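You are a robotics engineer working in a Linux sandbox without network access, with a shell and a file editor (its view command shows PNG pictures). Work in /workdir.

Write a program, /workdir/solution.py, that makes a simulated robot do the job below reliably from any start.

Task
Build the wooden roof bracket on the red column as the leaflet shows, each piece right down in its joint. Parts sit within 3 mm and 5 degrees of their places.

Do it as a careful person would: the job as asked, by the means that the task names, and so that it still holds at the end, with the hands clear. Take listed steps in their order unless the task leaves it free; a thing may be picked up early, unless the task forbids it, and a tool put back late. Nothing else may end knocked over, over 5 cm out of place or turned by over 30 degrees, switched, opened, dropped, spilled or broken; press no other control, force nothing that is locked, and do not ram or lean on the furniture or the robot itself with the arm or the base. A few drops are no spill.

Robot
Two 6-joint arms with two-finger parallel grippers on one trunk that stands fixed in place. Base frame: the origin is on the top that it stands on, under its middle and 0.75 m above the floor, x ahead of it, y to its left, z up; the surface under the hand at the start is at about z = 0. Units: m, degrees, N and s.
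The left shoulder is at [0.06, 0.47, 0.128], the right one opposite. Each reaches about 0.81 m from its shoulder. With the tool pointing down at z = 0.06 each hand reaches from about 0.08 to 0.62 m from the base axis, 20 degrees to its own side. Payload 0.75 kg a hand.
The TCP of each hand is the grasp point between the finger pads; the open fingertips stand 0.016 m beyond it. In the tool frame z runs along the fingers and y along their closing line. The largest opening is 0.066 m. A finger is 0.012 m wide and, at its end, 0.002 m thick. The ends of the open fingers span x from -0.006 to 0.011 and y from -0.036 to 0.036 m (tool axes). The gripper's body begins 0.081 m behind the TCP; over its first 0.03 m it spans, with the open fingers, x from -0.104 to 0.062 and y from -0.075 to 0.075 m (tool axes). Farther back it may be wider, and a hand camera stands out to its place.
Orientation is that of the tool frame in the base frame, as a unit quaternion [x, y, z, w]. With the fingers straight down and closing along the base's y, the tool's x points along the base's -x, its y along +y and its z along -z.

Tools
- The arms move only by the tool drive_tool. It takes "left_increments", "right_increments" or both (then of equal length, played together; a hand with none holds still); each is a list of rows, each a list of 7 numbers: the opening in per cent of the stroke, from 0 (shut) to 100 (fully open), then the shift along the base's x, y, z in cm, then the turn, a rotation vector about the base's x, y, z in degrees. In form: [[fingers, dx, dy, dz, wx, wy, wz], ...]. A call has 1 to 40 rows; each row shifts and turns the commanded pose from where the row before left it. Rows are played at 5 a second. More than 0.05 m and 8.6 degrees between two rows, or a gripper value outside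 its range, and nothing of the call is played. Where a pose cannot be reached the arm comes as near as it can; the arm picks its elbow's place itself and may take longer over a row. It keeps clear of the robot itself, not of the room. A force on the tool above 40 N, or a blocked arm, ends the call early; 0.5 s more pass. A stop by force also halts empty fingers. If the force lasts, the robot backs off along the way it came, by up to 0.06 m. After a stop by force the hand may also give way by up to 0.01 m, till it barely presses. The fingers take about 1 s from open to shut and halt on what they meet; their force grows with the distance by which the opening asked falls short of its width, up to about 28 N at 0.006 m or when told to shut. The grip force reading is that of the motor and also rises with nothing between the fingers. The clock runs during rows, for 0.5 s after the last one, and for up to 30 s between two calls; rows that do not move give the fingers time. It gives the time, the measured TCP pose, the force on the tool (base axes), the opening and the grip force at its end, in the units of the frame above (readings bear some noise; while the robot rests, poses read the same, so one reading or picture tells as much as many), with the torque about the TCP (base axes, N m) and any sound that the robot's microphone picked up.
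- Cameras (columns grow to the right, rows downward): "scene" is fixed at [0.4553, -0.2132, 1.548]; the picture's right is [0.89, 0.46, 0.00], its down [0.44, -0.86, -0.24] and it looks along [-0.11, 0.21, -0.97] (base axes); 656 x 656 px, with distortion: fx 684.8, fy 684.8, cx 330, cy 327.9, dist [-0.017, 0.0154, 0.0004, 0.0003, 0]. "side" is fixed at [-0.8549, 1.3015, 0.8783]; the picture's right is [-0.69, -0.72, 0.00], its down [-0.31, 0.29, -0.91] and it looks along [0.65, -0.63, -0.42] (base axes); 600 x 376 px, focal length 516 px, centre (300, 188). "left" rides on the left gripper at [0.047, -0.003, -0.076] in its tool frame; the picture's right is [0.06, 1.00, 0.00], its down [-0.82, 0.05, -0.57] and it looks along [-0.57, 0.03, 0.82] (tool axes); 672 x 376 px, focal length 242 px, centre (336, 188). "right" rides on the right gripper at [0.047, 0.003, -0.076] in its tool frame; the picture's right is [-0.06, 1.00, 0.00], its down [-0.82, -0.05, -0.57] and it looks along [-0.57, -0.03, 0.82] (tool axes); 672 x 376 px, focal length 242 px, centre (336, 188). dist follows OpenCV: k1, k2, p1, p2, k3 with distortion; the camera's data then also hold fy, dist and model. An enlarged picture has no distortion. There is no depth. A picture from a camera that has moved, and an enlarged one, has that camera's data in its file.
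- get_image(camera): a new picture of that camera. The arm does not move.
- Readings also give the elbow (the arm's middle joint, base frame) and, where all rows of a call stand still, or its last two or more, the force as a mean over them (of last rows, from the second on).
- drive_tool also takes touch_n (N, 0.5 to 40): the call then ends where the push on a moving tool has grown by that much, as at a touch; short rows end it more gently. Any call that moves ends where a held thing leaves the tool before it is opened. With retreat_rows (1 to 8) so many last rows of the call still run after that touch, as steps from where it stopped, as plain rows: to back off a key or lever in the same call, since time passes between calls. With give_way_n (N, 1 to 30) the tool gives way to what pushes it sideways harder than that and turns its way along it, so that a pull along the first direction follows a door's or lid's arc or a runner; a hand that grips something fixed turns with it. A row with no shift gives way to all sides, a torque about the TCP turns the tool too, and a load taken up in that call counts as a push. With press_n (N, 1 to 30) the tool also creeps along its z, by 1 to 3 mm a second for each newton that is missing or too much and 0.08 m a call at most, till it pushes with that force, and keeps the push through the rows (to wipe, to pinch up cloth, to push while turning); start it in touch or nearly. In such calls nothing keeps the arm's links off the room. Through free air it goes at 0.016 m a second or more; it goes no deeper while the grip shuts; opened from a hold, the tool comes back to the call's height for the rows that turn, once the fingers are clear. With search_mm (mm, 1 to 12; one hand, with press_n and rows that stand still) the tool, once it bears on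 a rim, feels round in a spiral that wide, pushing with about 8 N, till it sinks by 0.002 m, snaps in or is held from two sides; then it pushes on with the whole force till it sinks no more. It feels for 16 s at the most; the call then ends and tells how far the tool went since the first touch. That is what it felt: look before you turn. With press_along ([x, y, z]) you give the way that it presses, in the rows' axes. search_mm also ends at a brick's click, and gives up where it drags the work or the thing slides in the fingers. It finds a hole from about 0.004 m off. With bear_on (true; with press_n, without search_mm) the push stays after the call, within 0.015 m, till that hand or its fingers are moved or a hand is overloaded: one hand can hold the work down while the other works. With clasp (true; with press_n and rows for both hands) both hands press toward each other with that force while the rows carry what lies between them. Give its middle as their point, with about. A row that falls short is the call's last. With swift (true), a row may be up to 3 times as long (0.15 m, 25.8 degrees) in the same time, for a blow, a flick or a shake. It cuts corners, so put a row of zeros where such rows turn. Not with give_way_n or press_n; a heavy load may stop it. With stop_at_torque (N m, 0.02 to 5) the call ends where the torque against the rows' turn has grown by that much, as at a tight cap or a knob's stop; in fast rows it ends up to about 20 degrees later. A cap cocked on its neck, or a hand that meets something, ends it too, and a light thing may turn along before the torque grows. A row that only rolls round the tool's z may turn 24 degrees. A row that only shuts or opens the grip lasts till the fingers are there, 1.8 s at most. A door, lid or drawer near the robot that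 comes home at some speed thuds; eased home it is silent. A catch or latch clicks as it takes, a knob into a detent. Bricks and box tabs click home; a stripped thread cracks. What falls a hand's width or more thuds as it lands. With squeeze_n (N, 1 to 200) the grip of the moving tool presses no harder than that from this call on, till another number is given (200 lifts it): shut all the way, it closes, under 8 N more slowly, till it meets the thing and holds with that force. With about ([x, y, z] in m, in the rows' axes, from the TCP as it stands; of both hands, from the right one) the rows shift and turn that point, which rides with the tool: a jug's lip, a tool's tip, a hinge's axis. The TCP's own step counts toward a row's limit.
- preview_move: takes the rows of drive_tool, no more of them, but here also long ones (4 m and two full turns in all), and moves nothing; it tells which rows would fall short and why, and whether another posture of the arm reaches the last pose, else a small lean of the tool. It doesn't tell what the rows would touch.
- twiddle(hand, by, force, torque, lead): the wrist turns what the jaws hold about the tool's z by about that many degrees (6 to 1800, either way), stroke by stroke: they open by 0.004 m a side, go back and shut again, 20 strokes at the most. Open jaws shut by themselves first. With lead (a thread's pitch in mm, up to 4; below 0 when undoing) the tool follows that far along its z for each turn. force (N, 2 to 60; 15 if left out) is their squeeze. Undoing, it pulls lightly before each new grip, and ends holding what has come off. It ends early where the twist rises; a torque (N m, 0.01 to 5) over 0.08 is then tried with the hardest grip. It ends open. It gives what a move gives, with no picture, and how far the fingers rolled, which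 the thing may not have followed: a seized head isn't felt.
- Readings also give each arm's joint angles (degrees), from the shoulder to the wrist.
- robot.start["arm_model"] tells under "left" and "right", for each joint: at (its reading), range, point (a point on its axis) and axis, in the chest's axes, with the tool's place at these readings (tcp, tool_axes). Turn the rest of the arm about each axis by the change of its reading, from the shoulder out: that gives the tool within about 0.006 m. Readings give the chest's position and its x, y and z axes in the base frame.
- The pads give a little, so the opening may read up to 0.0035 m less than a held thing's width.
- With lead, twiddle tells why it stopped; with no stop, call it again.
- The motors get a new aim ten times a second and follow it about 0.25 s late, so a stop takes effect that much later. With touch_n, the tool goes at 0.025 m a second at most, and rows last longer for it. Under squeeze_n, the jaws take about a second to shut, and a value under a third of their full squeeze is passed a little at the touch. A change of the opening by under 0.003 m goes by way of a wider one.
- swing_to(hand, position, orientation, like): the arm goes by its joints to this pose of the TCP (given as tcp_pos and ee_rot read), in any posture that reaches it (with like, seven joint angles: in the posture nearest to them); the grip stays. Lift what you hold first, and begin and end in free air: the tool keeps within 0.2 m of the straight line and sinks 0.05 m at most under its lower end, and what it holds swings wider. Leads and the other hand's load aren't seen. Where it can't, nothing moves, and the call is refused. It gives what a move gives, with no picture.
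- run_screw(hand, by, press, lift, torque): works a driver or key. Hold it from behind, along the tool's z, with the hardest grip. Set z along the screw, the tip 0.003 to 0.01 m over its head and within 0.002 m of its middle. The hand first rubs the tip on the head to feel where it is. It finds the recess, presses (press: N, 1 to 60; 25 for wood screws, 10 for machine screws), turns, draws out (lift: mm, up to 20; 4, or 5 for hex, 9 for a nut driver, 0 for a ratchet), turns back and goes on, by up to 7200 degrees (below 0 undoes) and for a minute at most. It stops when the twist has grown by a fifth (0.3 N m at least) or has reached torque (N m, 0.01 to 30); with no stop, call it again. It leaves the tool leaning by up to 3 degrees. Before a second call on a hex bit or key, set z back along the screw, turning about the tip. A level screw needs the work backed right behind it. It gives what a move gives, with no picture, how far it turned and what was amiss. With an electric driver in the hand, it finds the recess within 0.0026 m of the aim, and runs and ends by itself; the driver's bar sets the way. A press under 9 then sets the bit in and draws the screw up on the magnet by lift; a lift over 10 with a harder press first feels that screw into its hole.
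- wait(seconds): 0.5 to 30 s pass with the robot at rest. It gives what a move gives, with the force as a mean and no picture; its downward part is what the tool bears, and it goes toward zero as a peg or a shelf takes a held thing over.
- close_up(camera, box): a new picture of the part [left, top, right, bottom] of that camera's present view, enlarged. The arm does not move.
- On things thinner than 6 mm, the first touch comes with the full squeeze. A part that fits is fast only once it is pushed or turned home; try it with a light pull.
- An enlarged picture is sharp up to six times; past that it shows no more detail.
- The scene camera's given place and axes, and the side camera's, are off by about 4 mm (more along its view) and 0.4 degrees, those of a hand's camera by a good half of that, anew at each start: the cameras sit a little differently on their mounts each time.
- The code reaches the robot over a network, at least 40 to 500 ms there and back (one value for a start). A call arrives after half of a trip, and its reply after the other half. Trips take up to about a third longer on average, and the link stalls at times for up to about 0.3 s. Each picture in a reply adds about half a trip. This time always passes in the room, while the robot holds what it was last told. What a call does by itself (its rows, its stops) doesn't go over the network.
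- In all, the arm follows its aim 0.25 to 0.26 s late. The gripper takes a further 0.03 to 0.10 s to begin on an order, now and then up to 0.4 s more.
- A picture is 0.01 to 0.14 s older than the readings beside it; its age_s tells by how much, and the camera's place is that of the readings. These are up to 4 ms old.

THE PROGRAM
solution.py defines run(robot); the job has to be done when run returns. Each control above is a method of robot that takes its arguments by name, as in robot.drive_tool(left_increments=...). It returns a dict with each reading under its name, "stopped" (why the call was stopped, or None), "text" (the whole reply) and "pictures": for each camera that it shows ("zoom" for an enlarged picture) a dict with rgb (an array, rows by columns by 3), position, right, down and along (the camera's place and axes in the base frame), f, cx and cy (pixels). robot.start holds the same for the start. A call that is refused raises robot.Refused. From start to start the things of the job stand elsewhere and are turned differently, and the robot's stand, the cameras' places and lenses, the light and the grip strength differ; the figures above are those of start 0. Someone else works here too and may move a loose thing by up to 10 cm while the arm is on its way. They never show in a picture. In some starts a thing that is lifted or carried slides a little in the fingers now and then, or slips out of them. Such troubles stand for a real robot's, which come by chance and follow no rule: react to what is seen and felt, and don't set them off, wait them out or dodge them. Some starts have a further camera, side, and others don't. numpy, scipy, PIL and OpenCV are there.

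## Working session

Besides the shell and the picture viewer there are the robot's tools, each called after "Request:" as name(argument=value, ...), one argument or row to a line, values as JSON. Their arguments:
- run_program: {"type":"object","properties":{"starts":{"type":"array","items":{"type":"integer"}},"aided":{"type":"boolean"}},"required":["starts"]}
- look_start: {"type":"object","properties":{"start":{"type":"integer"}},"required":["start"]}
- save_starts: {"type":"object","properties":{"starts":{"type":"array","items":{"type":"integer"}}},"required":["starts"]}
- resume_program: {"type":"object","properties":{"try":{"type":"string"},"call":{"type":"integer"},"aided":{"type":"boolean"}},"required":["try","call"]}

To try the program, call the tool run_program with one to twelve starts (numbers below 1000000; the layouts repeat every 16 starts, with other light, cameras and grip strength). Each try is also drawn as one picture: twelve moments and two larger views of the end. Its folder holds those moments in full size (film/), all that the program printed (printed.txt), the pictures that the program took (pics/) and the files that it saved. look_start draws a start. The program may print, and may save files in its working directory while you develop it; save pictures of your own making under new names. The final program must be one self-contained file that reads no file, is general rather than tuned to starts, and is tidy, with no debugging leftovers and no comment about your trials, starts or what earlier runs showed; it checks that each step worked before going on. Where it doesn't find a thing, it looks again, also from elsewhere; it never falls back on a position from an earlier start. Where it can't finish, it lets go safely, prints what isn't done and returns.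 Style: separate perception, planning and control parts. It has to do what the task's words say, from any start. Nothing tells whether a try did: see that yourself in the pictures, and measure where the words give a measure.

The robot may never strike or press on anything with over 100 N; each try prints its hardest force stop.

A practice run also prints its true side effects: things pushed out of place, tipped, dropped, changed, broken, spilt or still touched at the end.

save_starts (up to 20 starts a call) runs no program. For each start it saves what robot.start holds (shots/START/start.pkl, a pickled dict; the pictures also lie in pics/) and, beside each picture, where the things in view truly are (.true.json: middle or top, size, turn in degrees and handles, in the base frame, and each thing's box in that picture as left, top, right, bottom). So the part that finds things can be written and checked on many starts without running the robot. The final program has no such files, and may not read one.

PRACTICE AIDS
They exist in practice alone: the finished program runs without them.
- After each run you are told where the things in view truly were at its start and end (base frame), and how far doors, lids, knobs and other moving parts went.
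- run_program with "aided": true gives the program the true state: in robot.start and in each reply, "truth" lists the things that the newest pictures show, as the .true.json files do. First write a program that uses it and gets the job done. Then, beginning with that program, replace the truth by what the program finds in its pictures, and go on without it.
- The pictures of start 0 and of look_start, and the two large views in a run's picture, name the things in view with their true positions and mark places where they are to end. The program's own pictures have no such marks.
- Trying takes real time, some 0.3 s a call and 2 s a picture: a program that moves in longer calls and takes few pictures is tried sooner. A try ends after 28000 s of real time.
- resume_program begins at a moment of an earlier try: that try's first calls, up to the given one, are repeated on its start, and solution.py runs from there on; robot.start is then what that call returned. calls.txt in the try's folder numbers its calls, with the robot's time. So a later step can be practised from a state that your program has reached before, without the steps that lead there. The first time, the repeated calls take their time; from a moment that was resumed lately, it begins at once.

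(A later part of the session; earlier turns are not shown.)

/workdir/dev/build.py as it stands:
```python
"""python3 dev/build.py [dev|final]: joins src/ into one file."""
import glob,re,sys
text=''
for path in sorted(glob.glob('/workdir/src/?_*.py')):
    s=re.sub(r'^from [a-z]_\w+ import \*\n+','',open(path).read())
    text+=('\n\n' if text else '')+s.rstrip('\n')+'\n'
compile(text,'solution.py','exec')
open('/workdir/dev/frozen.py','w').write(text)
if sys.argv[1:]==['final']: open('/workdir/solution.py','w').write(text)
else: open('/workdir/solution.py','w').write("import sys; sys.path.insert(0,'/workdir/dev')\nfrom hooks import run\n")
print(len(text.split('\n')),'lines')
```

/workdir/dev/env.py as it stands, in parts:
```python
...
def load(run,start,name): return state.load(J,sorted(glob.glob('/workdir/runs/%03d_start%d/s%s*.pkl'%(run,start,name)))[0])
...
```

Request:
run_program(
  starts=[1000,1001,1007,1012],
)

```text
start 1000: the program ran to its end; ended at 887 s after 596 calls; force stops 0; side effects: none; picture: runs/035_start1000/film.png
truly, at the start (base frame, m): model column middle [0.327, 0.171, 0.047], turned -51.0 degrees; large block middle [0.319, -0.129, 0.021], turned -89.0 degrees; short green arm middle [0.353, 0.548, 0.018], turned 147.0 degrees; short blue arm middle [0.305, 0.376, 0.018], turned 0.0 degrees; small block middle [0.298, -0.34, 0.01], turned 4.0 degrees; small block middle [0.338, 0.037, 0.01], turned -88.0 degrees; small block middle [0.219, -0.052, 0.014], turned -137.0 degrees; small block middle [0.385, -0.311, 0.01], turned 117.0 degrees; long green arm middle [0.305, 0.422, 0.018], turned 0.0 degrees; long blue arm middle [0.305, 0.677, 0.014], turned -166.0 degrees; small block middle [0.047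, -0.083, 0.01], turned 156.0 degrees; small block middle [0.248, -0.244, 0.014], turned 88.0 degrees; small block middle [0.09, -0.277, 0.01], turned -31.0 degrees; small block middle [0.017, 0.089, 0.01], turned -13.0 degrees; green beam middle [0.305, 0.33, 0.015], turned 0.0 degrees; blue beam middle [0.305, 0.468, 0.015], turned 0.0 degrees
truly, at the end (base frame, m): model column middle [0.327, 0.171, 0.047], turned -51.0 degrees; large block middle [0.327, 0.171, 0.102], turned 39.0 degrees; short green arm middle [0.328, 0.171, 0.12], turned -51.0 degrees; short blue arm middle [0.328, 0.171, 0.12], turned 39.0 degrees; small block middle [0.272, 0.241, 0.172], turned 129.0 degrees; small block middle [0.36, 0.131, 0.138], turned -51.0 degrees; small block middle [0.296, 0.211, 0.138], turned -51.0 degrees; small block middle [0.288, 0.139, 0.138], turned 39.0 degrees; long green arm middle [0.328, 0.171, 0.154], turned -51.0 degrees; long blue arm middle [0.328, 0.172, 0.154], turned 39.0 degrees; small block middle [0.367, 0.203, 0.138], turned -141.0 degrees; small block middle [0.397, 0.228, 0.172], turned -141.0 degrees; small block middle [0.259, 0.116, 0.172], turned 39.0 degrees; small block middle [0.384, 0.102, 0.172], turned 129.0 degrees; green beam middle [0.328, 0.171, 0.185], turned 129.0 degrees; blue beam middle [0.328, 0.172, 0.185], turned 39.0 degrees
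Setback: the small block has shifted in the fingers.
The bracket is built.

start 1001: the program ran to its end; ended at 713 s after 587 calls; force stops 0; side effects: none; picture: runs/035_start1001/film.png
truly, at the start (base frame, m): model column middle [0.309, 0.064, 0.047], turned -97.0 degrees; large block middle [0.417, -0.14, 0.021], turned 29.0 degrees; short green arm middle [0.372, 0.441, 0.018], turned 176.0 degrees; short blue arm middle [0.377, 0.349, 0.018], turned 180.0 degrees; small block middle [0.425, -0.045, 0.01], turned -44.0 degrees; small block middle [0.488, -0.296, 0.01], turned 107.0 degrees; small block middle [0.423, -0.276, 0.014], turned 158.0 degrees; small block middle [0.183, 0.001, 0.01], turned -40.0 degrees; long green arm middle [0.372, 0.179, 0.014], turned 173.0 degrees; long blue arm middle [0.326, 0.493, 0.018], turned 0.0 degrees; small block middle [0.421, 0.067, 0.01], turned -139.0 degrees; small block middle [0.08, -0.112, 0.01], turned -131.0 degrees; small block middle [0.181, 0.145, 0.01], turned 150.0 degrees; small block middle [0.168, 0.078, 0.01], turned 87.0 degrees; green beam middle [0.325, 0.263, 0.015], turned 0.0 degrees; blue beam middle [0.246, 0.61, 0.011], turned 159.0 degrees
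truly, at the end (base frame, m): model column middle [0.309, 0.064, 0.047], turned -97.0 degrees; large block middle [0.309, 0.065, 0.102], turned 83.0 degrees; short green arm middle [0.308, 0.064, 0.12], turned 84.0 degrees; short blue arm middle [0.309, 0.065, 0.12], turned 173.0 degrees; small block middle [0.219, 0.075, 0.172], turned -7.0 degrees; small block middle [0.396, 0.055, 0.172], turned -7.0 degrees; small block middle [0.318, 0.153, 0.172], turned -96.0 degrees; small block middle [0.302, 0.014, 0.138], turned -96.0 degrees; long green arm middle [0.308, 0.065, 0.154], turned -96.0 degrees; long blue arm middle [0.308, 0.065, 0.154], turned -6.0 degrees; small block middle [0.359, 0.059, 0.138], turned -6.0 degrees; small block middle [0.298, -0.024, 0.172], turned -96.0 degrees; small block middle [0.314, 0.115, 0.138], turned -96.0 degrees; small block middle [0.258, 0.07, 0.138], turned -6.0 degrees; green beam middle [0.308, 0.064, 0.185], turned -97.0 degrees; blue beam middle [0.308, 0.065, 0.185], turned 173.0 degrees
Setback: the small block is not where it was.
The bracket is built.

start 1007: the program ran to its end; ended at 973 s after 794 calls; force stops 0; side effects: none; picture: runs/035_start1007/film.png
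truly, at the start (base frame, m): model column middle [0.343, 0.135, 0.047], turned -25.0 degrees; large block middle [0.157, -0.165, 0.017], turned 86.0 degrees; short green arm middle [0.357, 0.462, 0.018], turned -172.0 degrees; short blue arm middle [0.365, 0.327, 0.018], turned 173.0 degrees; small block middle [0.492, -0.369, 0.01], turned 157.0 degrees; small block middle [0.197, 0.017, 0.01], turned -9.0 degrees; small block middle [0.369, -0.364, 0.01], turned 76.0 degrees; small block middle [0.334, -0.045, 0.01], turned -69.0 degrees; long green arm middle [0.384, 0.617, 0.014], turned -164.0 degrees; long blue arm middle [0.347, 0.508, 0.018], turned -1.0 degrees; small block middle [0.255, -0.274, 0.014], turned -13.0 degrees; small block middle [0.148, -0.317, 0.01], turned -71.0 degrees; small block middle [0.526, -0.222, 0.01], turned 101.0 degrees; small block middle [0.18, 0.116, 0.01], turned 62.0 degrees; green beam middle [0.344, 0.278, 0.015], turned -1.0 degrees; blue beam middle [0.346, 0.416, 0.015], turned -1.0 degrees
truly, at the end (base frame, m): model column middle [0.343, 0.135, 0.047], turned -25.0 degrees; large block middle [0.343, 0.135, 0.102], turned 155.0 degrees; short green arm middle [0.343, 0.135, 0.12], turned 65.0 degrees; short blue arm middle [0.343, 0.135, 0.12], turned 155.0 degrees; small block middle [0.423, 0.099, 0.172], turned -25.0 degrees; small block middle [0.364, 0.182, 0.138], turned -115.0 degrees; small block middle [0.297, 0.157, 0.138], turned 155.0 degrees; small block middle [0.389, 0.114, 0.138], turned -25.0 degrees; long green arm middle [0.343, 0.136, 0.154], turned 65.0 degrees; long blue arm middle [0.342, 0.136, 0.154], turned -25.0 degrees; small block middle [0.305, 0.056, 0.172], turned 65.0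 degrees; small block middle [0.381, 0.217, 0.172], turned -115.0 degrees; small block middle [0.262, 0.174, 0.172], turned 155.0 degrees; small block middle [0.321, 0.09, 0.138], turned 65.0 degrees; green beam middle [0.343, 0.136, 0.185], turned -115.0 degrees; blue beam middle [0.343, 0.136, 0.185], turned -25.0 degrees
Setback: the small block does not go into its joint.
Setback: there is no room for the fingers beside the small block.
The bracket is built.

start 1012: the program ran to its end; ended at 936 s after 691 calls; force stops 0; side effects: none; picture: runs/035_start1012/film.png
truly, at the start (base frame, m): model column middle [0.323, -0.05, 0.047], turned -73.0 degrees; large block middle [0.326, -0.313, 0.021], turned 176.0 degrees; short green arm middle [0.328, 0.517, 0.014], turned 34.0 degrees; short blue arm middle [0.337, 0.195, 0.018], turned 169.0 degrees; small block middle [0.329, -0.192, 0.014], turned -33.0 degrees; small block middle [0.076, -0.207, 0.01], turned -67.0 degrees; small block middle [0.341, -0.38, 0.014], turned 5.0 degrees; small block middle [0.347, -0.478, 0.01], turned -45.0 degrees; long green arm middle [0.376, 0.251, 0.018], turned 179.0 degrees; long blue arm middle [0.388, 0.382, 0.018], turned 173.0 degrees; small block middle [0.165, -0.299, 0.01], turned 69.0 degrees; small block middle [0.559, -0.244, 0.01], turned -162.0 degrees; small block middle [0.053, -0.068, 0.01], turned 36.0 degrees; small block middle [0.437, -0.297, 0.014], turned -180.0 degrees; green beam middle [0.352, 0.101, 0.011], turned 173.0 degrees; blue beam middle [0.355, 0.318, 0.015], turned 0.0 degrees
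truly, at the end (base frame, m): model column middle [0.323, -0.05, 0.047], turned -73.0 degrees; large block middle [0.323, -0.05, 0.102], turned 107.0 degrees; short green arm middle [0.323, -0.05, 0.12], turned -73.0 degrees; short blue arm middle [0.323, -0.05, 0.12], turned 17.0 degrees; small block middle [0.35, -0.135, 0.172], turned -73.0 degrees; small block middle [0.338, -0.098, 0.138], turned -73.0 degrees; small block middle [0.297, 0.035, 0.172], turned 107.0 degrees; small block middle [0.307, -0.001, 0.138], turned 108.0 degrees; long green arm middle [0.323, -0.05, 0.154], turned 107.0 degrees; long blue arm middle [0.323, -0.05, 0.154], turned 17.0 degrees; small block middle [0.274, -0.065, 0.138], turned 18.0 degrees; small block middle [0.408, -0.024, 0.172], turned -163.0 degrees; small block middle [0.238, -0.076, 0.172], turned -163.0 degrees; small block middle [0.372, -0.035, 0.138], turned -163.0 degrees; green beam middle [0.323, -0.05, 0.185], turned -73.0 degrees; blue beam middle [0.323, -0.05, 0.185], turned -163.0 degrees
Setback: the right arm was stopped: stopped in row 8 (right hand): the held thing left the tool; the commanded pose is now the measured one.
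Setback: the blue beam is not down in its joint.
The bracket is built.
```

View /workdir/runs/035_start1012/film.png

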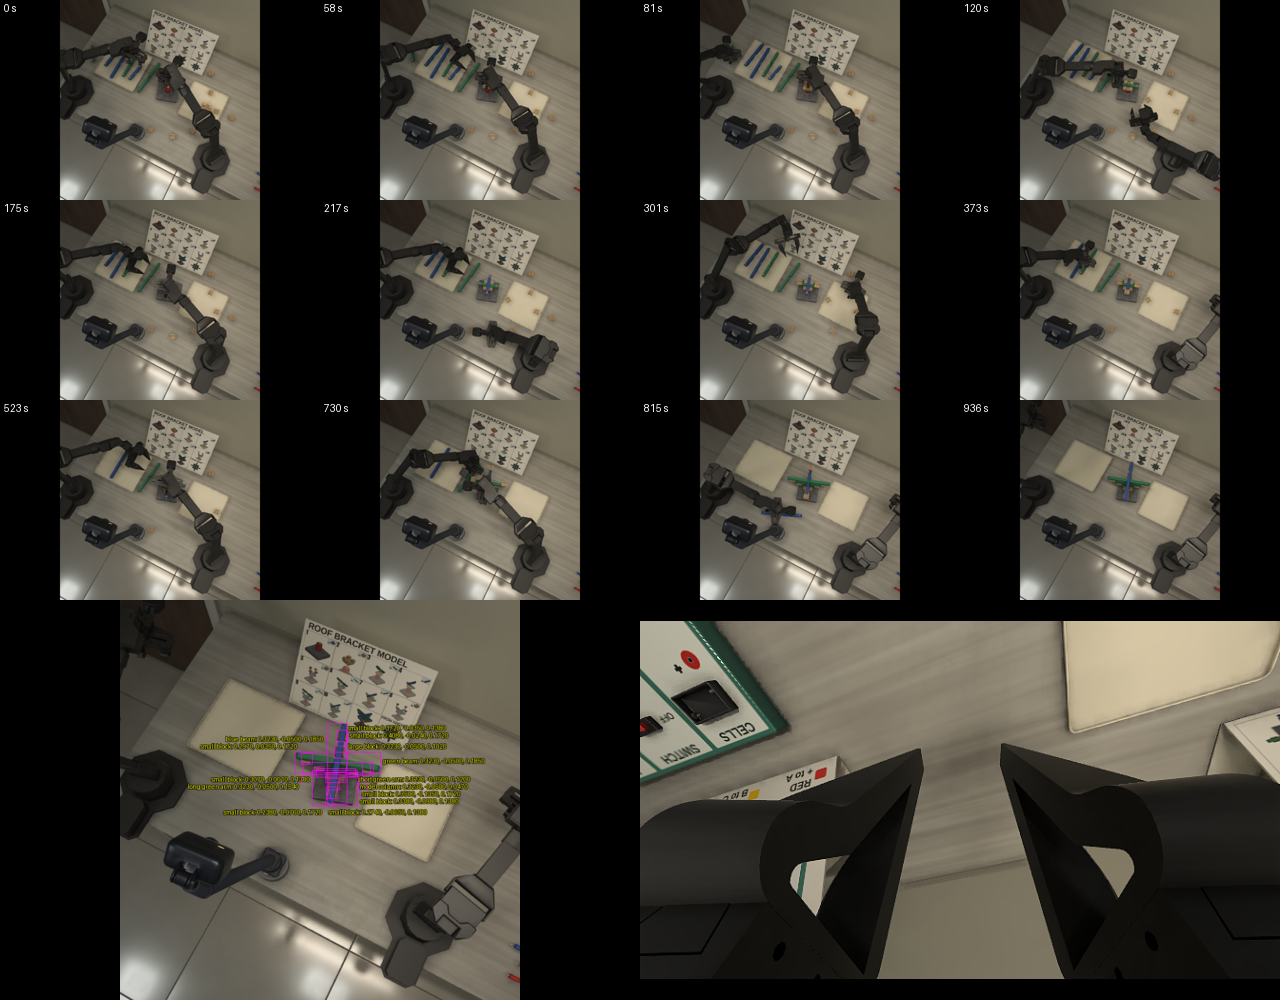

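```bash
cd /workdir; cp solution.py dev/final_035.py; cat runs/035_start1012/printed.txt; tail -60 runs/035_start1012/calls.txt | awk '{printf "%s ", $0} END{print ""}'; ls runs/035_start1012/pics | tail -24 | grep png
```

```text
Setback: the right arm was stopped: stopped in row 8 (right hand): the held thing left the tool; the commanded pose is now the measured one.
Setback: the blue beam is not down in its joint.
The bracket is built.
632 876.8 s drive_tool 633 877.7 s drive_tool 634 878.6 s drive_tool 635 878.8 s close_up 636 879.1 s close_up 637 880.3 s drive_tool 638 881.4 s drive_tool 639 882.3 s drive_tool 640 883.2 s drive_tool 641 884.1 s drive_tool 642 884.3 s close_up 643 884.6 s close_up 644 885.8 s drive_tool 645 887.8 s drive_tool 646 889.7 s drive_tool 647 889.9 s close_up 648 890.1 s close_up 649 890.9 s close_up 650 891.2 s close_up 651 892.8 s drive_tool 652 893.0 s close_up 653 895.0 s drive_tool 654 895.2 s close_up 655 897.4 s drive_tool 656 898.6 s drive_tool 657 900.5 s drive_tool 658 900.7 s close_up 659 901.8 s drive_tool 660 902.0 s close_up 661 903.5 s drive_tool 662 905.0 s drive_tool 663 905.2 s close_up 664 905.5 s close_up 665 907.1 s drive_tool 666 908.0 s drive_tool 667 909.0 s drive_tool 668 909.1 s close_up 669 909.4 s close_up 670 910.6 s drive_tool 671 911.5 s drive_tool 672 911.7 s close_up 673 912.0 s close_up 674 913.5 s drive_tool 675 913.7 s close_up 676 914.0 s close_up 677 915.5 s drive_tool 678 915.7 s close_up 679 916.0 s close_up 680 917.3 s drive_tool 681 918.2 s drive_tool 682 919.2 s drive_tool 683 919.4 s close_up 684 919.7 s close_up 685 921.0 s drive_tool 686 922.9 s drive_tool 687 924.8 s drive_tool 688 925.0 s close_up 689 925.3 s close_up 690 930.3 s drive_tool 691 935.5 s drive_tool 
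720_zoom.png
721_zoom.png
724_zoom.png
725_zoom.png
727_zoom.png
728_zoom.png
730_zoom.png
731_zoom.png
735_zoom.png
736_zoom.png
740_zoom.png
741_zoom.png
```

```bash
cd /workdir; python3 dev/build.py
```

```text
2480 lines
```

Request:
run_program(
  starts=[512,515,516,518,705,711,713,718],
  aided=true,
)

```text
start 512: the program ran to its end; ended at 1081 s after 764 calls; force stops 0; side effects: rb block13 is still touched; picture: runs/036_start512/film.png
truly, at the start (base frame, m): model column middle [0.341, 0.118, 0.047], turned -89.0 degrees; large block middle [0.597, -0.267, 0.017], turned -62.0 degrees; short green arm middle [0.337, 0.46, 0.018], turned 171.0 degrees; short blue arm middle [0.463, 0.146, 0.014], turned 93.0 degrees; small block middle [0.446, -0.214, 0.014], turned -179.0 degrees; small block middle [0.175, -0.175, 0.01], turned -100.0 degrees; small block middle [0.24, -0.269, 0.014], turned 109.0 degrees; small block middle [0.275, -0.002, 0.01], turned -119.0 degrees; long green arm middle [0.338, 0.36, 0.018], turned -1.0 degrees; long blue arm middle [0.411, 0.62, 0.014], turned 179.0 degrees; small block middle [0.065, -0.271, 0.01], turned -74.0 degrees; small block middle [0.362, -0.116, 0.014], turned 115.0 degrees; small block middle [0.166, 0.131, 0.01], turned 30.0 degrees; small block middle [0.324, -0.384, 0.01], turned -44.0 degrees; green beam middle [0.336, 0.268, 0.015], turned -1.0 degrees; blue beam middle [0.339, 0.406, 0.015], turned -1.0 degrees
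truly, at the end (base frame, m): model column middle [0.341, 0.118, 0.047], turned -89.0 degrees; large block middle [0.341, 0.118, 0.102], turned 2.0 degrees; short green arm middle [0.341, 0.118, 0.12], turned 92.0 degrees; short blue arm middle [0.342, 0.118, 0.121], turned -177.0 degrees; small block middle [0.446, -0.214, 0.014], turned -179.0 degrees; small block middle [0.354, 0.168, 0.136], turned -84.0 degrees; small block middle [0.24, -0.269, 0.014], turned 109.0 degrees; small block middle [0.395, 0.12, 0.139], turned -174.0 degrees; long green arm middle [0.368, 0.104, 0.139], turned -84.0 degrees; long blue arm middle [0.411, 0.62, 0.014], turned 179.0 degrees; small block middle [0.065, -0.271, 0.01], turned -74.0 degrees; small block middle [0.292, 0.116, 0.142], turned -177.0 degrees; small block middle [0.364, 0.067, 0.128], turned 96.0 degrees; small block middle [0.349, -0.541, 0.269], turned -10.0 degrees; green beam middle [0.336, 0.268, 0.015], turned -1.0 degrees; blue beam middle [0.339, 0.406, 0.015], turned -1.0 degrees
Setback: the large block has slipped out.
Setback: the large block has slipped out.
Setback: the large block has slipped out.
Setback: the short blue arm has slipped out.
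Setback: the short blue arm has slipped out.
Setback: the small block has slipped out.
Setback: the small block is not where it was.
Setback: the long green arm has slipped out.
Setback: the long green arm is not down in its joint.
Setback: the long green arm has slipped out.
Setback: the small block has shifted in the fingers.
Setback: there is no room to put the small block down.
Setback: there is no room to put the small block down.
Setback: there is no room to put the small block down.
Setback: there is no room to put the small block down.
Setback: there is no room to put the small block down.
Setback: there is no room to put the small block down.
Setback: there is no room to put the small block down.
Setback: there is no room to put the small block down.
Setback: there is no room to put the small block down.
Setback: there is no room to put the small block down.
Setback: there is no room to put the small block down.
Setback: there is no room to put the small block down.
Setback: there is no room to put the small block down.
Setback: there is no room to put the small block down.
Setback: there is no room to put the small block down.
Setback: there is no room to put the small block down.
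Not in place: small block, small block, long green arm, long blue arm, small block, small block, small block, small block, green beam, blue beam
built 5 calls 764 real s 1723

start 515: the program ran to its end; ended at 943 s after 665 calls; force stops 0; side effects: none; picture: runs/036_start515/film.png
truly, at the start (base frame, m): model column middle [0.193, -0.005, 0.047], turned 2.0 degrees; large block middle [0.084, -0.277, 0.017], turned 52.0 degrees; short green arm middle [0.296, 0.308, 0.018], turned -3.0 degrees; short blue arm middle [0.219, 0.181, 0.018], turned -13.0 degrees; small block middle [0.34, -0.035, 0.01], turned -6.0 degrees; small block middle [0.541, -0.303, 0.01], turned 20.0 degrees; small block middle [0.414, -0.049, 0.01], turned -7.0 degrees; small block middle [0.353, -0.429, 0.014], turned 24.0 degrees; long green arm middle [0.291, 0.217, 0.018], turned -3.0 degrees; long blue arm middle [0.298, 0.354, 0.018], turned -3.0 degrees; small block middle [0.175, -0.551, 0.01], turned -150.0 degrees; small block middle [0.097, -0.132, 0.01], turned -57.0 degrees; small block middle [0.197, -0.148, 0.01], turned -95.0 degrees; small block middle [0.328, -0.087, 0.01], turned 88.0 degrees; green beam middle [0.286, 0.125, 0.015], turned -3.0 degrees; blue beam middle [0.293, 0.263, 0.015], turned -3.0 degrees
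truly, at the end (base frame, m): model column middle [0.193, -0.005, 0.047], turned 2.0 degrees; large block middle [0.193, -0.005, 0.102], turned 92.0 degrees; short green arm middle [0.193, -0.005, 0.12], turned -88.0 degrees; short blue arm middle [0.193, -0.005, 0.12], turned -178.0 degrees; small block middle [0.142, -0.007, 0.138], turned 2.0 degrees; small block middle [0.282, -0.002, 0.172], turned 2.0 degrees; small block middle [0.196, -0.094, 0.172], turned 92.0 degrees; small block middle [0.19, 0.084, 0.172], turned 92.0 degrees; long green arm middle [0.193, -0.005, 0.154], turned -88.0 degrees; long blue arm middle [0.193, -0.005, 0.154], turned 2.0 degrees; small block middle [0.104, -0.008, 0.172], turned -178.0 degrees; small block middle [0.195, -0.056, 0.138], turned -88.0 degrees; small block middle [0.191, 0.046, 0.138], turned -88.0 degrees; small block middle [0.244, -0.004, 0.138], turned 2.0 degrees; green beam middle [0.193, -0.005, 0.185], turned -88.0 degrees; blue beam middle [0.193, -0.005, 0.185], turned 2.0 degrees
Setback: the large block is not where it was.
Setback: the small block has slipped out.
Setback: the blue beam has slipped out.
Setback: the blue beam has slipped out.
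The bracket is built.
built 15 calls 665 real s 1599

start 516: the program ran to its end; ended at 2957 s after 1588 calls; force stops 0; side effects: none; picture: runs/036_start516/film.png
truly, at the start (base frame, m): model column middle [0.323, -0.05, 0.047], turned -73.0 degrees; large block middle [0.326, -0.313, 0.021], turned 176.0 degrees; short green arm middle [0.328, 0.517, 0.014], turned 34.0 degrees; short blue arm middle [0.337, 0.195, 0.018], turned 169.0 degrees; small block middle [0.329, -0.192, 0.014], turned -33.0 degrees; small block middle [0.076, -0.207, 0.01], turned -67.0 degrees; small block middle [0.341, -0.38, 0.014], turned 5.0 degrees; small block middle [0.347, -0.478, 0.01], turned -45.0 degrees; long green arm middle [0.376, 0.251, 0.018], turned 179.0 degrees; long blue arm middle [0.388, 0.382, 0.018], turned 173.0 degrees; small block middle [0.165, -0.299, 0.01], turned 69.0 degrees; small block middle [0.559, -0.244, 0.01], turned -162.0 degrees; small block middle [0.053, -0.068, 0.01], turned 36.0 degrees; small block middle [0.437, -0.297, 0.014], turned -180.0 degrees; green beam middle [0.352, 0.101, 0.011], turned 173.0 degrees; blue beam middle [0.355, 0.318, 0.015], turned 0.0 degrees
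truly, at the end (base frame, m): model column middle [0.323, -0.05, 0.047], turned -73.0 degrees; large block middle [0.323, -0.05, 0.102], turned -160.0 degrees; short green arm middle [0.323, -0.05, 0.12], turned -70.0 degrees; short blue arm middle [0.323, -0.05, 0.12], turned 20.0 degrees; small block middle [0.294, 0.031, 0.172], turned -70.0 degrees; small block middle [0.34, -0.098, 0.138], turned -70.0 degrees; small block middle [0.276, -0.068, 0.138], turned 20.0 degrees; small block middle [0.306, -0.002, 0.138], turned 110.0 degrees; long green arm middle [0.324, -0.052, 0.154], turned 110.0 degrees; long blue arm middle [0.324, -0.052, 0.154], turned 20.0 degrees; small block middle [0.372, -0.034, 0.138], turned 20.0 degrees; small block middle [0.354, -0.136, 0.172], turned 110.0 degrees; small block middle [0.408, -0.023, 0.172], turned -160.0 degrees; small block middle [0.309, -0.021, 0.172], turned 40.0 degrees; green beam middle [0.272, 0.006, 0.098], turned -69.0 degrees; blue beam middle [0.162, 0.114, 0.015], turned -154.0 degrees
Setback: the large block has slipped out.
Setback: the small block has slipped out.
Setback: the large block is not where it was.
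Setback: the short green arm is not where it was.
Setback: the short green arm has slipped out.
Setback: the small block is not where it was.
Setback: the small block has slipped out.
Setback: the small block has slipped out.
Setback: the small block has slipped out.
Setback: the small block has slipped out.
Setback: the long blue arm has slipped out.
Setback: the long blue arm has slipped out.
Setback: the small block has slipped out.
Setback: the small block has slipped out.
Setback: the small block has slipped out.
Setback: the blue beam has slipped out.
Setback: the blue beam has slipped out.
Setback: the blue beam is not down in its joint.
Setback: the blue beam has slipped out.
Setback: no small block is in sight.
Setback: the small block is not where it was.
Setback: the small block is not where it was.
Setback: the small block was missed.
Setback: the small block is not where it was.
Setback: there is no room for the fingers beside the small block.
Setback: there is no room for the fingers beside the small block.
Setback: no small block is in sight.
Setback: no small block is in sight.
Setback: no small block is in sight.
Not in place: small block, small block, green beam, blue beam
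built 11 calls 1588 real s 4044

start 518: the program ran to its end; ended at 1301 s after 735 calls; force stops 0; side effects: none; picture: runs/036_start518/film.png
truly, at the start (base frame, m): model column middle [0.305, -0.022, 0.047], turned 19.0 degrees; large block middle [0.282, -0.348, 0.021], turned 3.0 degrees; short green arm middle [0.288, 0.105, 0.014], turned 172.0 degrees; short blue arm middle [0.355, 0.226, 0.018], turned 0.0 degrees; small block middle [0.375, -0.335, 0.014], turned -50.0 degrees; small block middle [0.186, -0.068, 0.01], turned 176.0 degrees; small block middle [0.24, -0.233, 0.014], turned 100.0 degrees; small block middle [0.181, -0.281, 0.01], turned -175.0 degrees; long green arm middle [0.428, 0.017, 0.014], turned -100.0 degrees; long blue arm middle [0.357, 0.503, 0.014], turned -30.0 degrees; small block middle [0.328, -0.477, 0.01], turned -7.0 degrees; small block middle [0.091, -0.126, 0.01], turned -43.0 degrees; small block middle [0.209, -0.495, 0.01], turned 128.0 degrees; small block middle [0.6, -0.315, 0.01], turned 7.0 degrees; green beam middle [0.355, 0.18, 0.015], turned 0.0 degrees; blue beam middle [0.345, 0.357, 0.015], turned -176.0 degrees
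truly, at the end (base frame, m): model column middle [0.328, 0.004, 0.047], turned -2.0 degrees; large block middle [0.328, 0.004, 0.102], turned 175.0 degrees; short green arm middle [0.328, 0.01, 0.12], turned 85.0 degrees; short blue arm middle [0.329, -0.246, 0.018], turned -136.0 degrees; small block middle [0.376, -0.335, 0.014], turned -50.0 degrees; small block middle [0.186, -0.068, 0.01], turned 176.0 degrees; long green arm middle [0.428, 0.017, 0.014], turned -100.0 degrees; long blue arm middle [0.357, 0.503, 0.014], turned -30.0 degrees; small block middle [0.328, -0.477, 0.01], turned -7.0 degrees; small block middle [0.091, -0.126, 0.01], turned -43.0 degrees; small block middle [0.209, -0.495, 0.01], turned 128.0 degrees; small block middle [0.6, -0.315, 0.01], turned 7.0 degrees; green beam middle [0.355, 0.18, 0.015], turned 0.0 degrees; blue beam middle [0.345, 0.357, 0.015], turned -176.0 degrees; arm tray middle [0.355, 0.295, 0.006], turned -90.0 degrees; block tray middle [0.346, -0.29, 0.006], turned -90.0 degrees
Setback: the large block has slipped out.
Setback: the right arm was stopped: stopped in row 6 (right hand): the held thing left the tool; the commanded pose is now the measured one.
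Setback: the short blue arm has slipped out.
Setback: the short green arm is not down in its joint.
Setback: the short green arm is not where it was.
Setback: the short green arm is not where it was.
Setback: no short green arm is in sight.
Setback: the short green arm is not where it was.
Setback: the short green arm is not where it was.
Setback: no short green arm is in sight.
Setback: the short green arm is not where it was.
Setback: no short green arm is in sight.
Setback: the short green arm is not where it was.
Setback: no short green arm is in sight.
Setback: the short green arm is not where it was.
Setback: the large block is not where it was.
Setback: no large block is in sight.
Setback: the large block is not where it was.
Not in place: large block, short green arm, short blue arm, small block, small block, small block, small block, long green arm, long blue arm, small block, small block, small block, small block, green beam, blue beam
built 0 calls 735 real s 1852

start 705: the program ran to its end; ended at 1696 s after 953 calls; force stops 0; side effects: none; picture: runs/036_start705/film.png
truly, at the start (base frame, m): model column middle [0.293, 0.042, 0.047], turned -156.0 degrees; large block middle [0.338, -0.24, 0.021], turned 130.0 degrees; short green arm middle [0.278, 0.408, 0.018], turned 1.0 degrees; short blue arm middle [0.281, 0.27, 0.018], turned 1.0 degrees; small block middle [0.352, -0.316, 0.014], turned 149.0 degrees; small block middle [0.248, -0.42, 0.01], turned 19.0 degrees; small block middle [0.335, 0.156, 0.01], turned 176.0 degrees; small block middle [0.488, -0.275, 0.01], turned 173.0 degrees; long green arm middle [0.28, 0.316, 0.018], turned 1.0 degrees; long blue arm middle [0.356, 0.571, 0.014], turned 171.0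 degrees; small block middle [0.168, 0.017, 0.01], turned -50.0 degrees; small block middle [0.476, -0.389, 0.01], turned 179.0 degrees; small block middle [0.045, -0.305, 0.01], turned -102.0 degrees; small block middle [0.094, -0.189, 0.01], turned 172.0 degrees; green beam middle [0.282, 0.224, 0.015], turned 1.0 degrees; blue beam middle [0.287, 0.361, 0.015], turned 1.0 degrees
truly, at the end (base frame, m): model column middle [0.292, 0.042, 0.047], turned -156.0 degrees; large block middle [0.292, 0.042, 0.102], turned 115.0 degrees; short green arm middle [0.293, 0.042, 0.12], turned -65.0 degrees; short blue arm middle [0.293, 0.042, 0.12], turned -154.0 degrees; small block middle [0.304, 0.053, 0.138], turned 33.0 degrees; small block middle [0.314, -0.004, 0.138], turned 111.0 degrees; small block middle [0.307, 0.001, 0.034], turned -135.0 degrees; small block middle [0.453, 0.068, 0.014], turned 15.0 degrees; long green arm middle [0.149, 0.157, 0.014], turned 0.0 degrees; long blue arm middle [0.338, 0.128, 0.075], turned -128.0 degrees; small block middle [0.323, 0.028, 0.132], turned 16.0 degrees; small block middle [0.271, 0.088, 0.138], turned -63.0 degrees; small block middle [0.338, 0.064, 0.138], turned 26.0 degrees; small block middle [0.247, 0.02, 0.138], turned 25.0 degrees; green beam middle [0.282, 0.224, 0.015], turned 1.0 degrees; blue beam middle [0.287, 0.361, 0.015], turned 1.0 degrees
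Setback: the small block has slipped out.
Setback: the small block has slipped out.
Setback: the long blue arm has slipped out.
Setback: the small block is not down in its joint.
Setback: the short blue arm is not down in its joint.
Setback: the short blue arm is not where it was.
Setback: the short blue arm is not where it was.
Setback: the short blue arm is not where it was.
Setback: the small block has slipped out.
Setback: the small block has slipped out.
Setback: the small block has slipped out.
Setback: the small block is not where it was.
Setback: the small block has shifted in the fingers.
Setback: the long green arm is not where it was.
Not in place: long green arm, long blue arm, small block, small block, small block, small block, green beam, blue beam
built 7 calls 953 real s 2505

start 711: the program ran to its end; ended at 1103 s after 670 calls; force stops 0; side effects: rb block01 on the floor; picture: runs/036_start711/film.png
truly, at the start (base frame, m): model column middle [0.242, 0.166, 0.047], turned -63.0 degrees; large block middle [0.23, -0.082, 0.021], turned 173.0 degrees; short green arm middle [0.305, 0.514, 0.018], turned 0.0 degrees; short blue arm middle [0.305, 0.376, 0.018], turned 0.0 degrees; small block middle [0.11, -0.054, 0.01], turned -116.0 degrees; small block middle [0.121, -0.13, 0.01], turned 154.0 degrees; small block middle [0.338, -0.067, 0.014], turned -15.0 degrees; small block middle [0.136, 0.026, 0.01], turned -134.0 degrees; long green arm middle [0.289, 0.415, 0.018], turned -1.0 degrees; long blue arm middle [0.179, 0.682, 0.014], turned -167.0 degrees; small block middle [0.221, 0.032, 0.01], turned -24.0 degrees; small block middle [0.328, -0.335, 0.01], turned -112.0 degrees; small block middle [0.288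, -0.242, 0.014], turned 134.0 degrees; small block middle [0.196, -0.189, 0.014], turned 102.0 degrees; green beam middle [0.305, 0.33, 0.015], turned 0.0 degrees; blue beam middle [0.305, 0.468, 0.015], turned 0.0 degrees
truly, at the end (base frame, m): model column middle [0.242, 0.166, 0.047], turned -63.0 degrees; large block middle [0.242, 0.166, 0.102], turned -155.0 degrees; short green arm middle [0.242, 0.167, 0.12], turned -66.0 degrees; short blue arm middle [0.242, 0.167, 0.12], turned 25.0 degrees; small block middle [0.221, 0.213, 0.138], turned -66.0 degrees; small block middle [0.09, 0.863, -0.74], turned -43.0 degrees; small block middle [0.288, 0.188, 0.138], turned 25.0 degrees; small block middle [0.239, -0.068, 0.018], turned 121.0 degrees; long green arm middle [0.239, 0.172, 0.154], turned 114.0 degrees; long blue arm middle [0.179, 0.682, 0.014], turned -167.0 degrees; small block middle [0.263, 0.12, 0.138], turned -66.0 degrees; small block middle [0.328, -0.335, 0.01], turned -112.0 degrees; small block middle [0.288, -0.242, 0.014], turned 134.0 degrees; small block middle [0.196, -0.189, 0.014], turned 102.0 degrees; green beam middle [0.305, 0.331, 0.015], turned 0.0 degrees; blue beam middle [0.159, 0.055, 0.008], turned 2.0 degrees
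Setback: the small block has slipped out.
Setback: the long green arm has slipped out.
Setback: the long green arm has slipped out.
Setback: the long green arm is not where it was.
Setback: the long blue arm has shifted in the fingers.
Setback: the long blue arm has shifted in the fingers.
Setback: the long blue arm has slipped out.
Setback: the small block is not where it was.
Setback: the long green arm is not where it was.
Setback: the bracket is not where it was.
Setback: there is no room to put the small block down.
Setback: there is no room to put the small block down.
Setback: there is no room to put the small block down.
Setback: there is no room to put the small block down.
Setback: there is no room to put the small block down.
Setback: there is no room to put the small block down.
Setback: there is no room to put the small block down.
Setback: there is no room to put the small block down.
Setback: there is no room to put the small block down.
Setback: there is no room to put the small block down.
Setback: there is no room to put the small block down.
Setback: there is no room to put the small block down.
Setback: there is no room to put the small block down.
Setback: there is no room to put the small block down.
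Setback: there is no room to put the small block down.
Not in place: small block, small block, small block, long green arm, long blue arm, small block, small block, small block, small block, green beam, blue beam
built 4 calls 670 real s 1812

start 713: the program ran to its end; ended at 1341 s after 1047 calls; force stops 0; side effects: none; picture: runs/036_start713/film.png
truly, at the start (base frame, m): model column middle [0.309, 0.064, 0.047], turned -97.0 degrees; large block middle [0.417, -0.14, 0.021], turned 29.0 degrees; short green arm middle [0.372, 0.441, 0.018], turned 176.0 degrees; short blue arm middle [0.377, 0.349, 0.018], turned 180.0 degrees; small block middle [0.425, -0.045, 0.01], turned -44.0 degrees; small block middle [0.488, -0.296, 0.01], turned 107.0 degrees; small block middle [0.423, -0.276, 0.014], turned 158.0 degrees; small block middle [0.183, 0.001, 0.01], turned -40.0 degrees; long green arm middle [0.372, 0.179, 0.014], turned 173.0 degrees; long blue arm middle [0.326, 0.493, 0.018], turned 0.0 degrees; small block middle [0.421, 0.067, 0.01], turned -139.0 degrees; small block middle [0.08, -0.112, 0.01], turned -131.0 degrees; small block middle [0.181, 0.145, 0.01], turned 150.0 degrees; small block middle [0.168, 0.078, 0.01], turned 87.0 degrees; green beam middle [0.325, 0.263, 0.015], turned 0.0 degrees; blue beam middle [0.246, 0.61, 0.011], turned 159.0 degrees
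truly, at the end (base frame, m): model column middle [0.309, 0.064, 0.047], turned -97.0 degrees; large block middle [0.309, 0.065, 0.102], turned 83.0 degrees; short green arm middle [0.309, 0.065, 0.12], turned 83.0 degrees; short blue arm middle [0.309, 0.065, 0.12], turned 173.0 degrees; small block middle [0.314, 0.115, 0.138], turned -97.0 degrees; small block middle [0.488, -0.296, 0.01], turned 107.0 degrees; small block middle [0.303, 0.015, 0.138], turned -97.0 degrees; small block middle [0.353, 0.109, 0.03], turned -82.0 degrees; long green arm middle [0.283, -0.118, 0.017], turned 112.0 degrees; long blue arm middle [0.326, 0.494, 0.018], turned 0.0 degrees; small block middle [0.258, 0.071, 0.138], turned 173.0 degrees; small block middle [0.36, 0.059, 0.138], turned -7.0 degrees; small block middle [0.139, -0.116, 0.01], turned 33.0 degrees; small block middle [0.333, 0.062, 0.13], turned -7.0 degrees; green beam middle [0.325, 0.281, 0.012], turned 0.0 degrees; blue beam middle [0.246, 0.61, 0.011], turned 159.0 degrees
Setback: the small block has slipped out.
Setback: the small block has slipped out.
Setback: the small block has slipped out.
Setback: the long green arm does not go into its joint.
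Setback: the long green arm has shifted in the fingers.
Setback: the long green arm is not down in its joint.
Setback: the long green arm is not down in its joint.
Setback: the long green arm is not down in its joint.
Setback: the long green arm is not down in its joint.
Setback: the long green arm is not down in its joint.
Setback: the long green arm is not down in its joint.
Setback: the long green arm is not down in its joint.
Setback: the long green arm is not down in its joint.
Setback: the long green arm is not down in its joint.
Setback: the long green arm has slipped out.
Setback: no long green arm is in sight.
Setback: the long green arm is not where it was.
Setback: the long green arm is not where it was.
Setback: the left hand finds no way.
Setback: the long green arm has slipped out.
Not in place: long green arm, long blue arm, small block, small block, small block, small block, green beam, blue beam
built 7 calls 1047 real s 2072

start 718: the program ran to its end; ended at 714 s after 564 calls; force stops 1, the hardest at 48 N; side effects: none; picture: runs/036_start718/film.png
truly, at the start (base frame, m): model column middle [0.21, 0.039, 0.047], turned -156.0 degrees; large block middle [0.365, -0.341, 0.021], turned 10.0 degrees; short green arm middle [0.282, 0.514, 0.014], turned -6.0 degrees; short blue arm middle [0.297, 0.225, 0.018], turned 1.0 degrees; small block middle [0.416, -0.09, 0.01], turned -75.0 degrees; small block middle [0.126, -0.287, 0.01], turned 74.0 degrees; small block middle [0.247, -0.114, 0.01], turned -7.0 degrees; small block middle [0.257, -0.465, 0.01], turned 81.0 degrees; long green arm middle [0.297, 0.271, 0.018], turned 1.0 degrees; long blue arm middle [0.295, 0.409, 0.018], turned 1.0 degrees; small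 block middle [0.15, -0.368, 0.01], turned -33.0 degrees; small block middle [0.073, -0.122, 0.01], turned -144.0 degrees; small block middle [0.171, -0.1, 0.01], turned 175.0 degrees; small block middle [0.317, -0.48, 0.01], turned 7.0 degrees; green beam middle [0.298, 0.179, 0.015], turned 1.0 degrees; blue beam middle [0.296, 0.317, 0.015], turned 1.0 degrees
truly, at the end (base frame, m): model column middle [0.21, 0.039, 0.047], turned -156.0 degrees; large block middle [0.21, 0.039, 0.102], turned 113.0 degrees; short green arm middle [0.21, 0.039, 0.12], turned -67.0 degrees; short blue arm middle [0.21, 0.039, 0.12], turned -157.0 degrees; small block middle [0.175, 0.121, 0.172], turned -66.0 degrees; small block middle [0.246, -0.042, 0.172], turned 114.0 degrees; small block middle [0.19, 0.086, 0.138], turned -67.0 degrees; small block middle [0.292, 0.074, 0.172], turned -157.0 degrees; long green arm middle [0.21, 0.04, 0.154], turned -66.0 degrees; long blue arm middle [0.211, 0.04, 0.154], turned -157.0 degrees; small block middle [0.129, 0.005, 0.172], turned -157.0 degrees; small block middle [0.257, 0.06, 0.138], turned -157.0 degrees; small block middle [0.23, -0.007, 0.138], turned -67.0 degrees; small block middle [0.164, 0.019, 0.138], turned 23.0 degrees; green beam middle [0.21, 0.039, 0.185], turned -67.0 degrees; blue beam middle [0.21, 0.039, 0.185], turned -157.0 degrees
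Setback: the right arm was stopped: stopped in row 1 (right hand): the force on the tool passed its limit at 48 N (the readings are from after the stop); the commanded pose is now the measured one.
The bracket is built.
built 15 calls 564 real s 1290
```

```bash
cd /workdir; grep -E "CHAOS|SETBACK|PICK|PUT|HANDOVER|FIT|TEXT|FOUND|END|SEAT" runs/036_start518/log.txt | cut -c1-230 | head -42; cat > /tmp/t.py <<'E'
import pickle,sys,numpy as np
T=pickle.load(open('/workdir/runs/%s/truth.pkl'%sys.argv[1],'rb')); last=None
for c,tr in T:
    for t in tr:
        if sys.argv[2] in t['name']:
            v=(tuple(np.round(np.array(t['centre'])*1000).astype(int).tolist()),round(t.get('turn',t.get('yaw',0))),t.get('tilt'))
            if v!=last: print(c,v)
            last=v
E
python3 /tmp/t.py 036_start518 column | head -30
```

```text
c12 v1 FOUND 13 missing {'long green arm': 1, 'long blue arm': 1} tilted [] TRUE []
c15 v3 FOUND 14 missing {'long blue arm': 1} tilted [] TRUE []
c17 v5 FOUND 15 missing {} tilted [('long blue arm', 10)] TRUE []
c17 PICK right large block [281.2 -338.8 20.5] cost 3.3 tool z [ 0. 0. -57.3] pad [0. 0. 16.] manner 0 t 44
c26 FIT right 1 large block [307.3 -17.1 85. ] cost 1.0
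c27 CHAOS drop large block [331.7 -86.6 136.4]
c28 TEXT right joints allow a turn about the tool's z of: [130.0, -210.0] | heard: thud
c29 SETBACK the large block has slipped out
c41 v9 FOUND 14 missing {'long blue arm': 1} tilted [('large block', 180)] TRUE [('large block', [393, -122, 17], 180)]
c45 v11 FOUND 14 missing {'long blue arm': 1} tilted [('large block', 180)] TRUE [('large block', [393, -122, 17], 180)]
c45 v12 FOUND 14 missing {'long blue arm': 1} tilted [('large block', 180)] TRUE [('large block', [393, -122, 17], 180)]
c48 v14 FOUND 15 missing {} tilted [('large block', 180)] TRUE [('large block', [393, -122, 17], 180)]
c48 v15 FOUND 15 missing {} tilted [('large block', 180)] TRUE [('large block', [393, -122, 17], 180)]
c48 PICK right large block [394.1 -118.1 15.7] cost 9.5 tool z [0. 0. 57.3] pad [0. 0. 13.] manner 0 t 101
c56 TEXT right joints allow a turn about the tool's z of: [150.0, -190.0] | stopped in row 6 (right hand): the held thing left the tool; the commanded pose is now the measured one
c56 SETBACK the right arm was stopped: stopped in row 6 (right hand): the held thing left the tool; the commanded pose is now the measured one
c68 v18 FOUND 15 missing {} tilted [('large block', 168)] TRUE [('large block', [393, -130, 22], 168)]
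c68 PICK right large block [392.4 -117.8 14. ] cost 9.5 tool z [14.8 0. 55.3] pad [-0.9 0. 13.1] manner 0 t 145
c77 HANDOVER right [206.6 47. 376.7] cost 2.3 pad [0. 0. 16.] z [ 0. 0. -57.3]
c91 FIT left 1 large block [307.3 -17.1 85. ] cost 1.1
c115 v30 built 0.90 SEAT [0.1 -0.1 -0.2 0. 0.2 -0.3] 0.94 each 194/251 746/791 L[0. 0.2 -0.3]
c115 PICK left short green arm [289.9 110.1 13.5] cost 3.1 tool z [ 9.9 0. -56.4] pad [-43. 0. 12.] manner 0 t 229
c124 FIT left 2 short green arm [307.3 -17.1 106. ] cost 1.1
c147 v39 built 0.93 SEAT [-0.3 0.3 0.1 0.2 0. 0.2] 0.89 each 189/204 371/383 373/415 L[0.1 -0.1 -0.1]
c147 PICK left short blue arm [357.5 232.4 18. ] cost 4.6 tool z [19.6 0. -53.8] pad [-43. 0. 12.] manner 0 t 259
c155 FIT left 3 short blue arm [307.4 -17.5 106.1] cost 1.4
c156 CHAOS drop short blue arm [309. 40.9 195.7]
c158 SETBACK the short blue arm has slipped out
c170 v43 FOUND 13 missing {} tilted [('short blue arm', 96)] TRUE [('short blue arm', [394, 117, 15], 96)]
c170 PICK left short blue arm [393.9 132.2 5.9] cost 10.7 tool z [ 0. -57.3 0. ] pad [20. 3.5 11. ] manner 0 t 301
c180 HANDOVER left [212.9 -62.2 293.5] cost 2.5 pad [-43. 0. 12.] z [19.6 0. -53.8]
c192 FIT right 3 short blue arm [307.3 -17.1 106. ] cost 0.9
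c383 v79 held 0.88 built 0.68 ERR [-2.4 -1.5 36.2 -2.6 -0.6 1.8] SEAT [6.8 -2.5 -3.9 -7.3 1. -2.3] 0.19 each 191/210 224/264 35/181 L[0.4 -0.2 -1.5]
c385 v80 held 0.90 built 0.76 ERR [-3.2 1.4 36.7 -4.4 -0.6 1.8] SEAT [9.4 -0.7 -4.7 -6.9 6.1 -2.9] 0.35 each 183/194 138/163 40/112 L[0.3 -0.5 -1. ]
c385 SETBACK the short green arm is not down in its joint
c397 v81 FOUND 13 missing {} tilted [] TRUE [('short blue arm', [3, -796, 256], 16)]
c397 PUT right
c412 PICK left short green arm [430.8 17.4 14. ] cost 3.4 tool z [19.6 0. -53.8] pad [-43. 0. 12.] manner 0 t 535
c417 v85 FOUND 13 missing {'short green arm': 1} tilted [] TRUE []
c417 v86 FOUND 13 missing {'short green arm': 1} tilted [] TRUE []
c417 SETBACK the short green arm is not where it was
c425 v87 FOUND 10 missing {'short green arm': 1, 'small block': 3} tilted [] TRUE []
1 ((305, -22, 47), 19, 0)
652 ((328, 4, 47), -2, 0)
```

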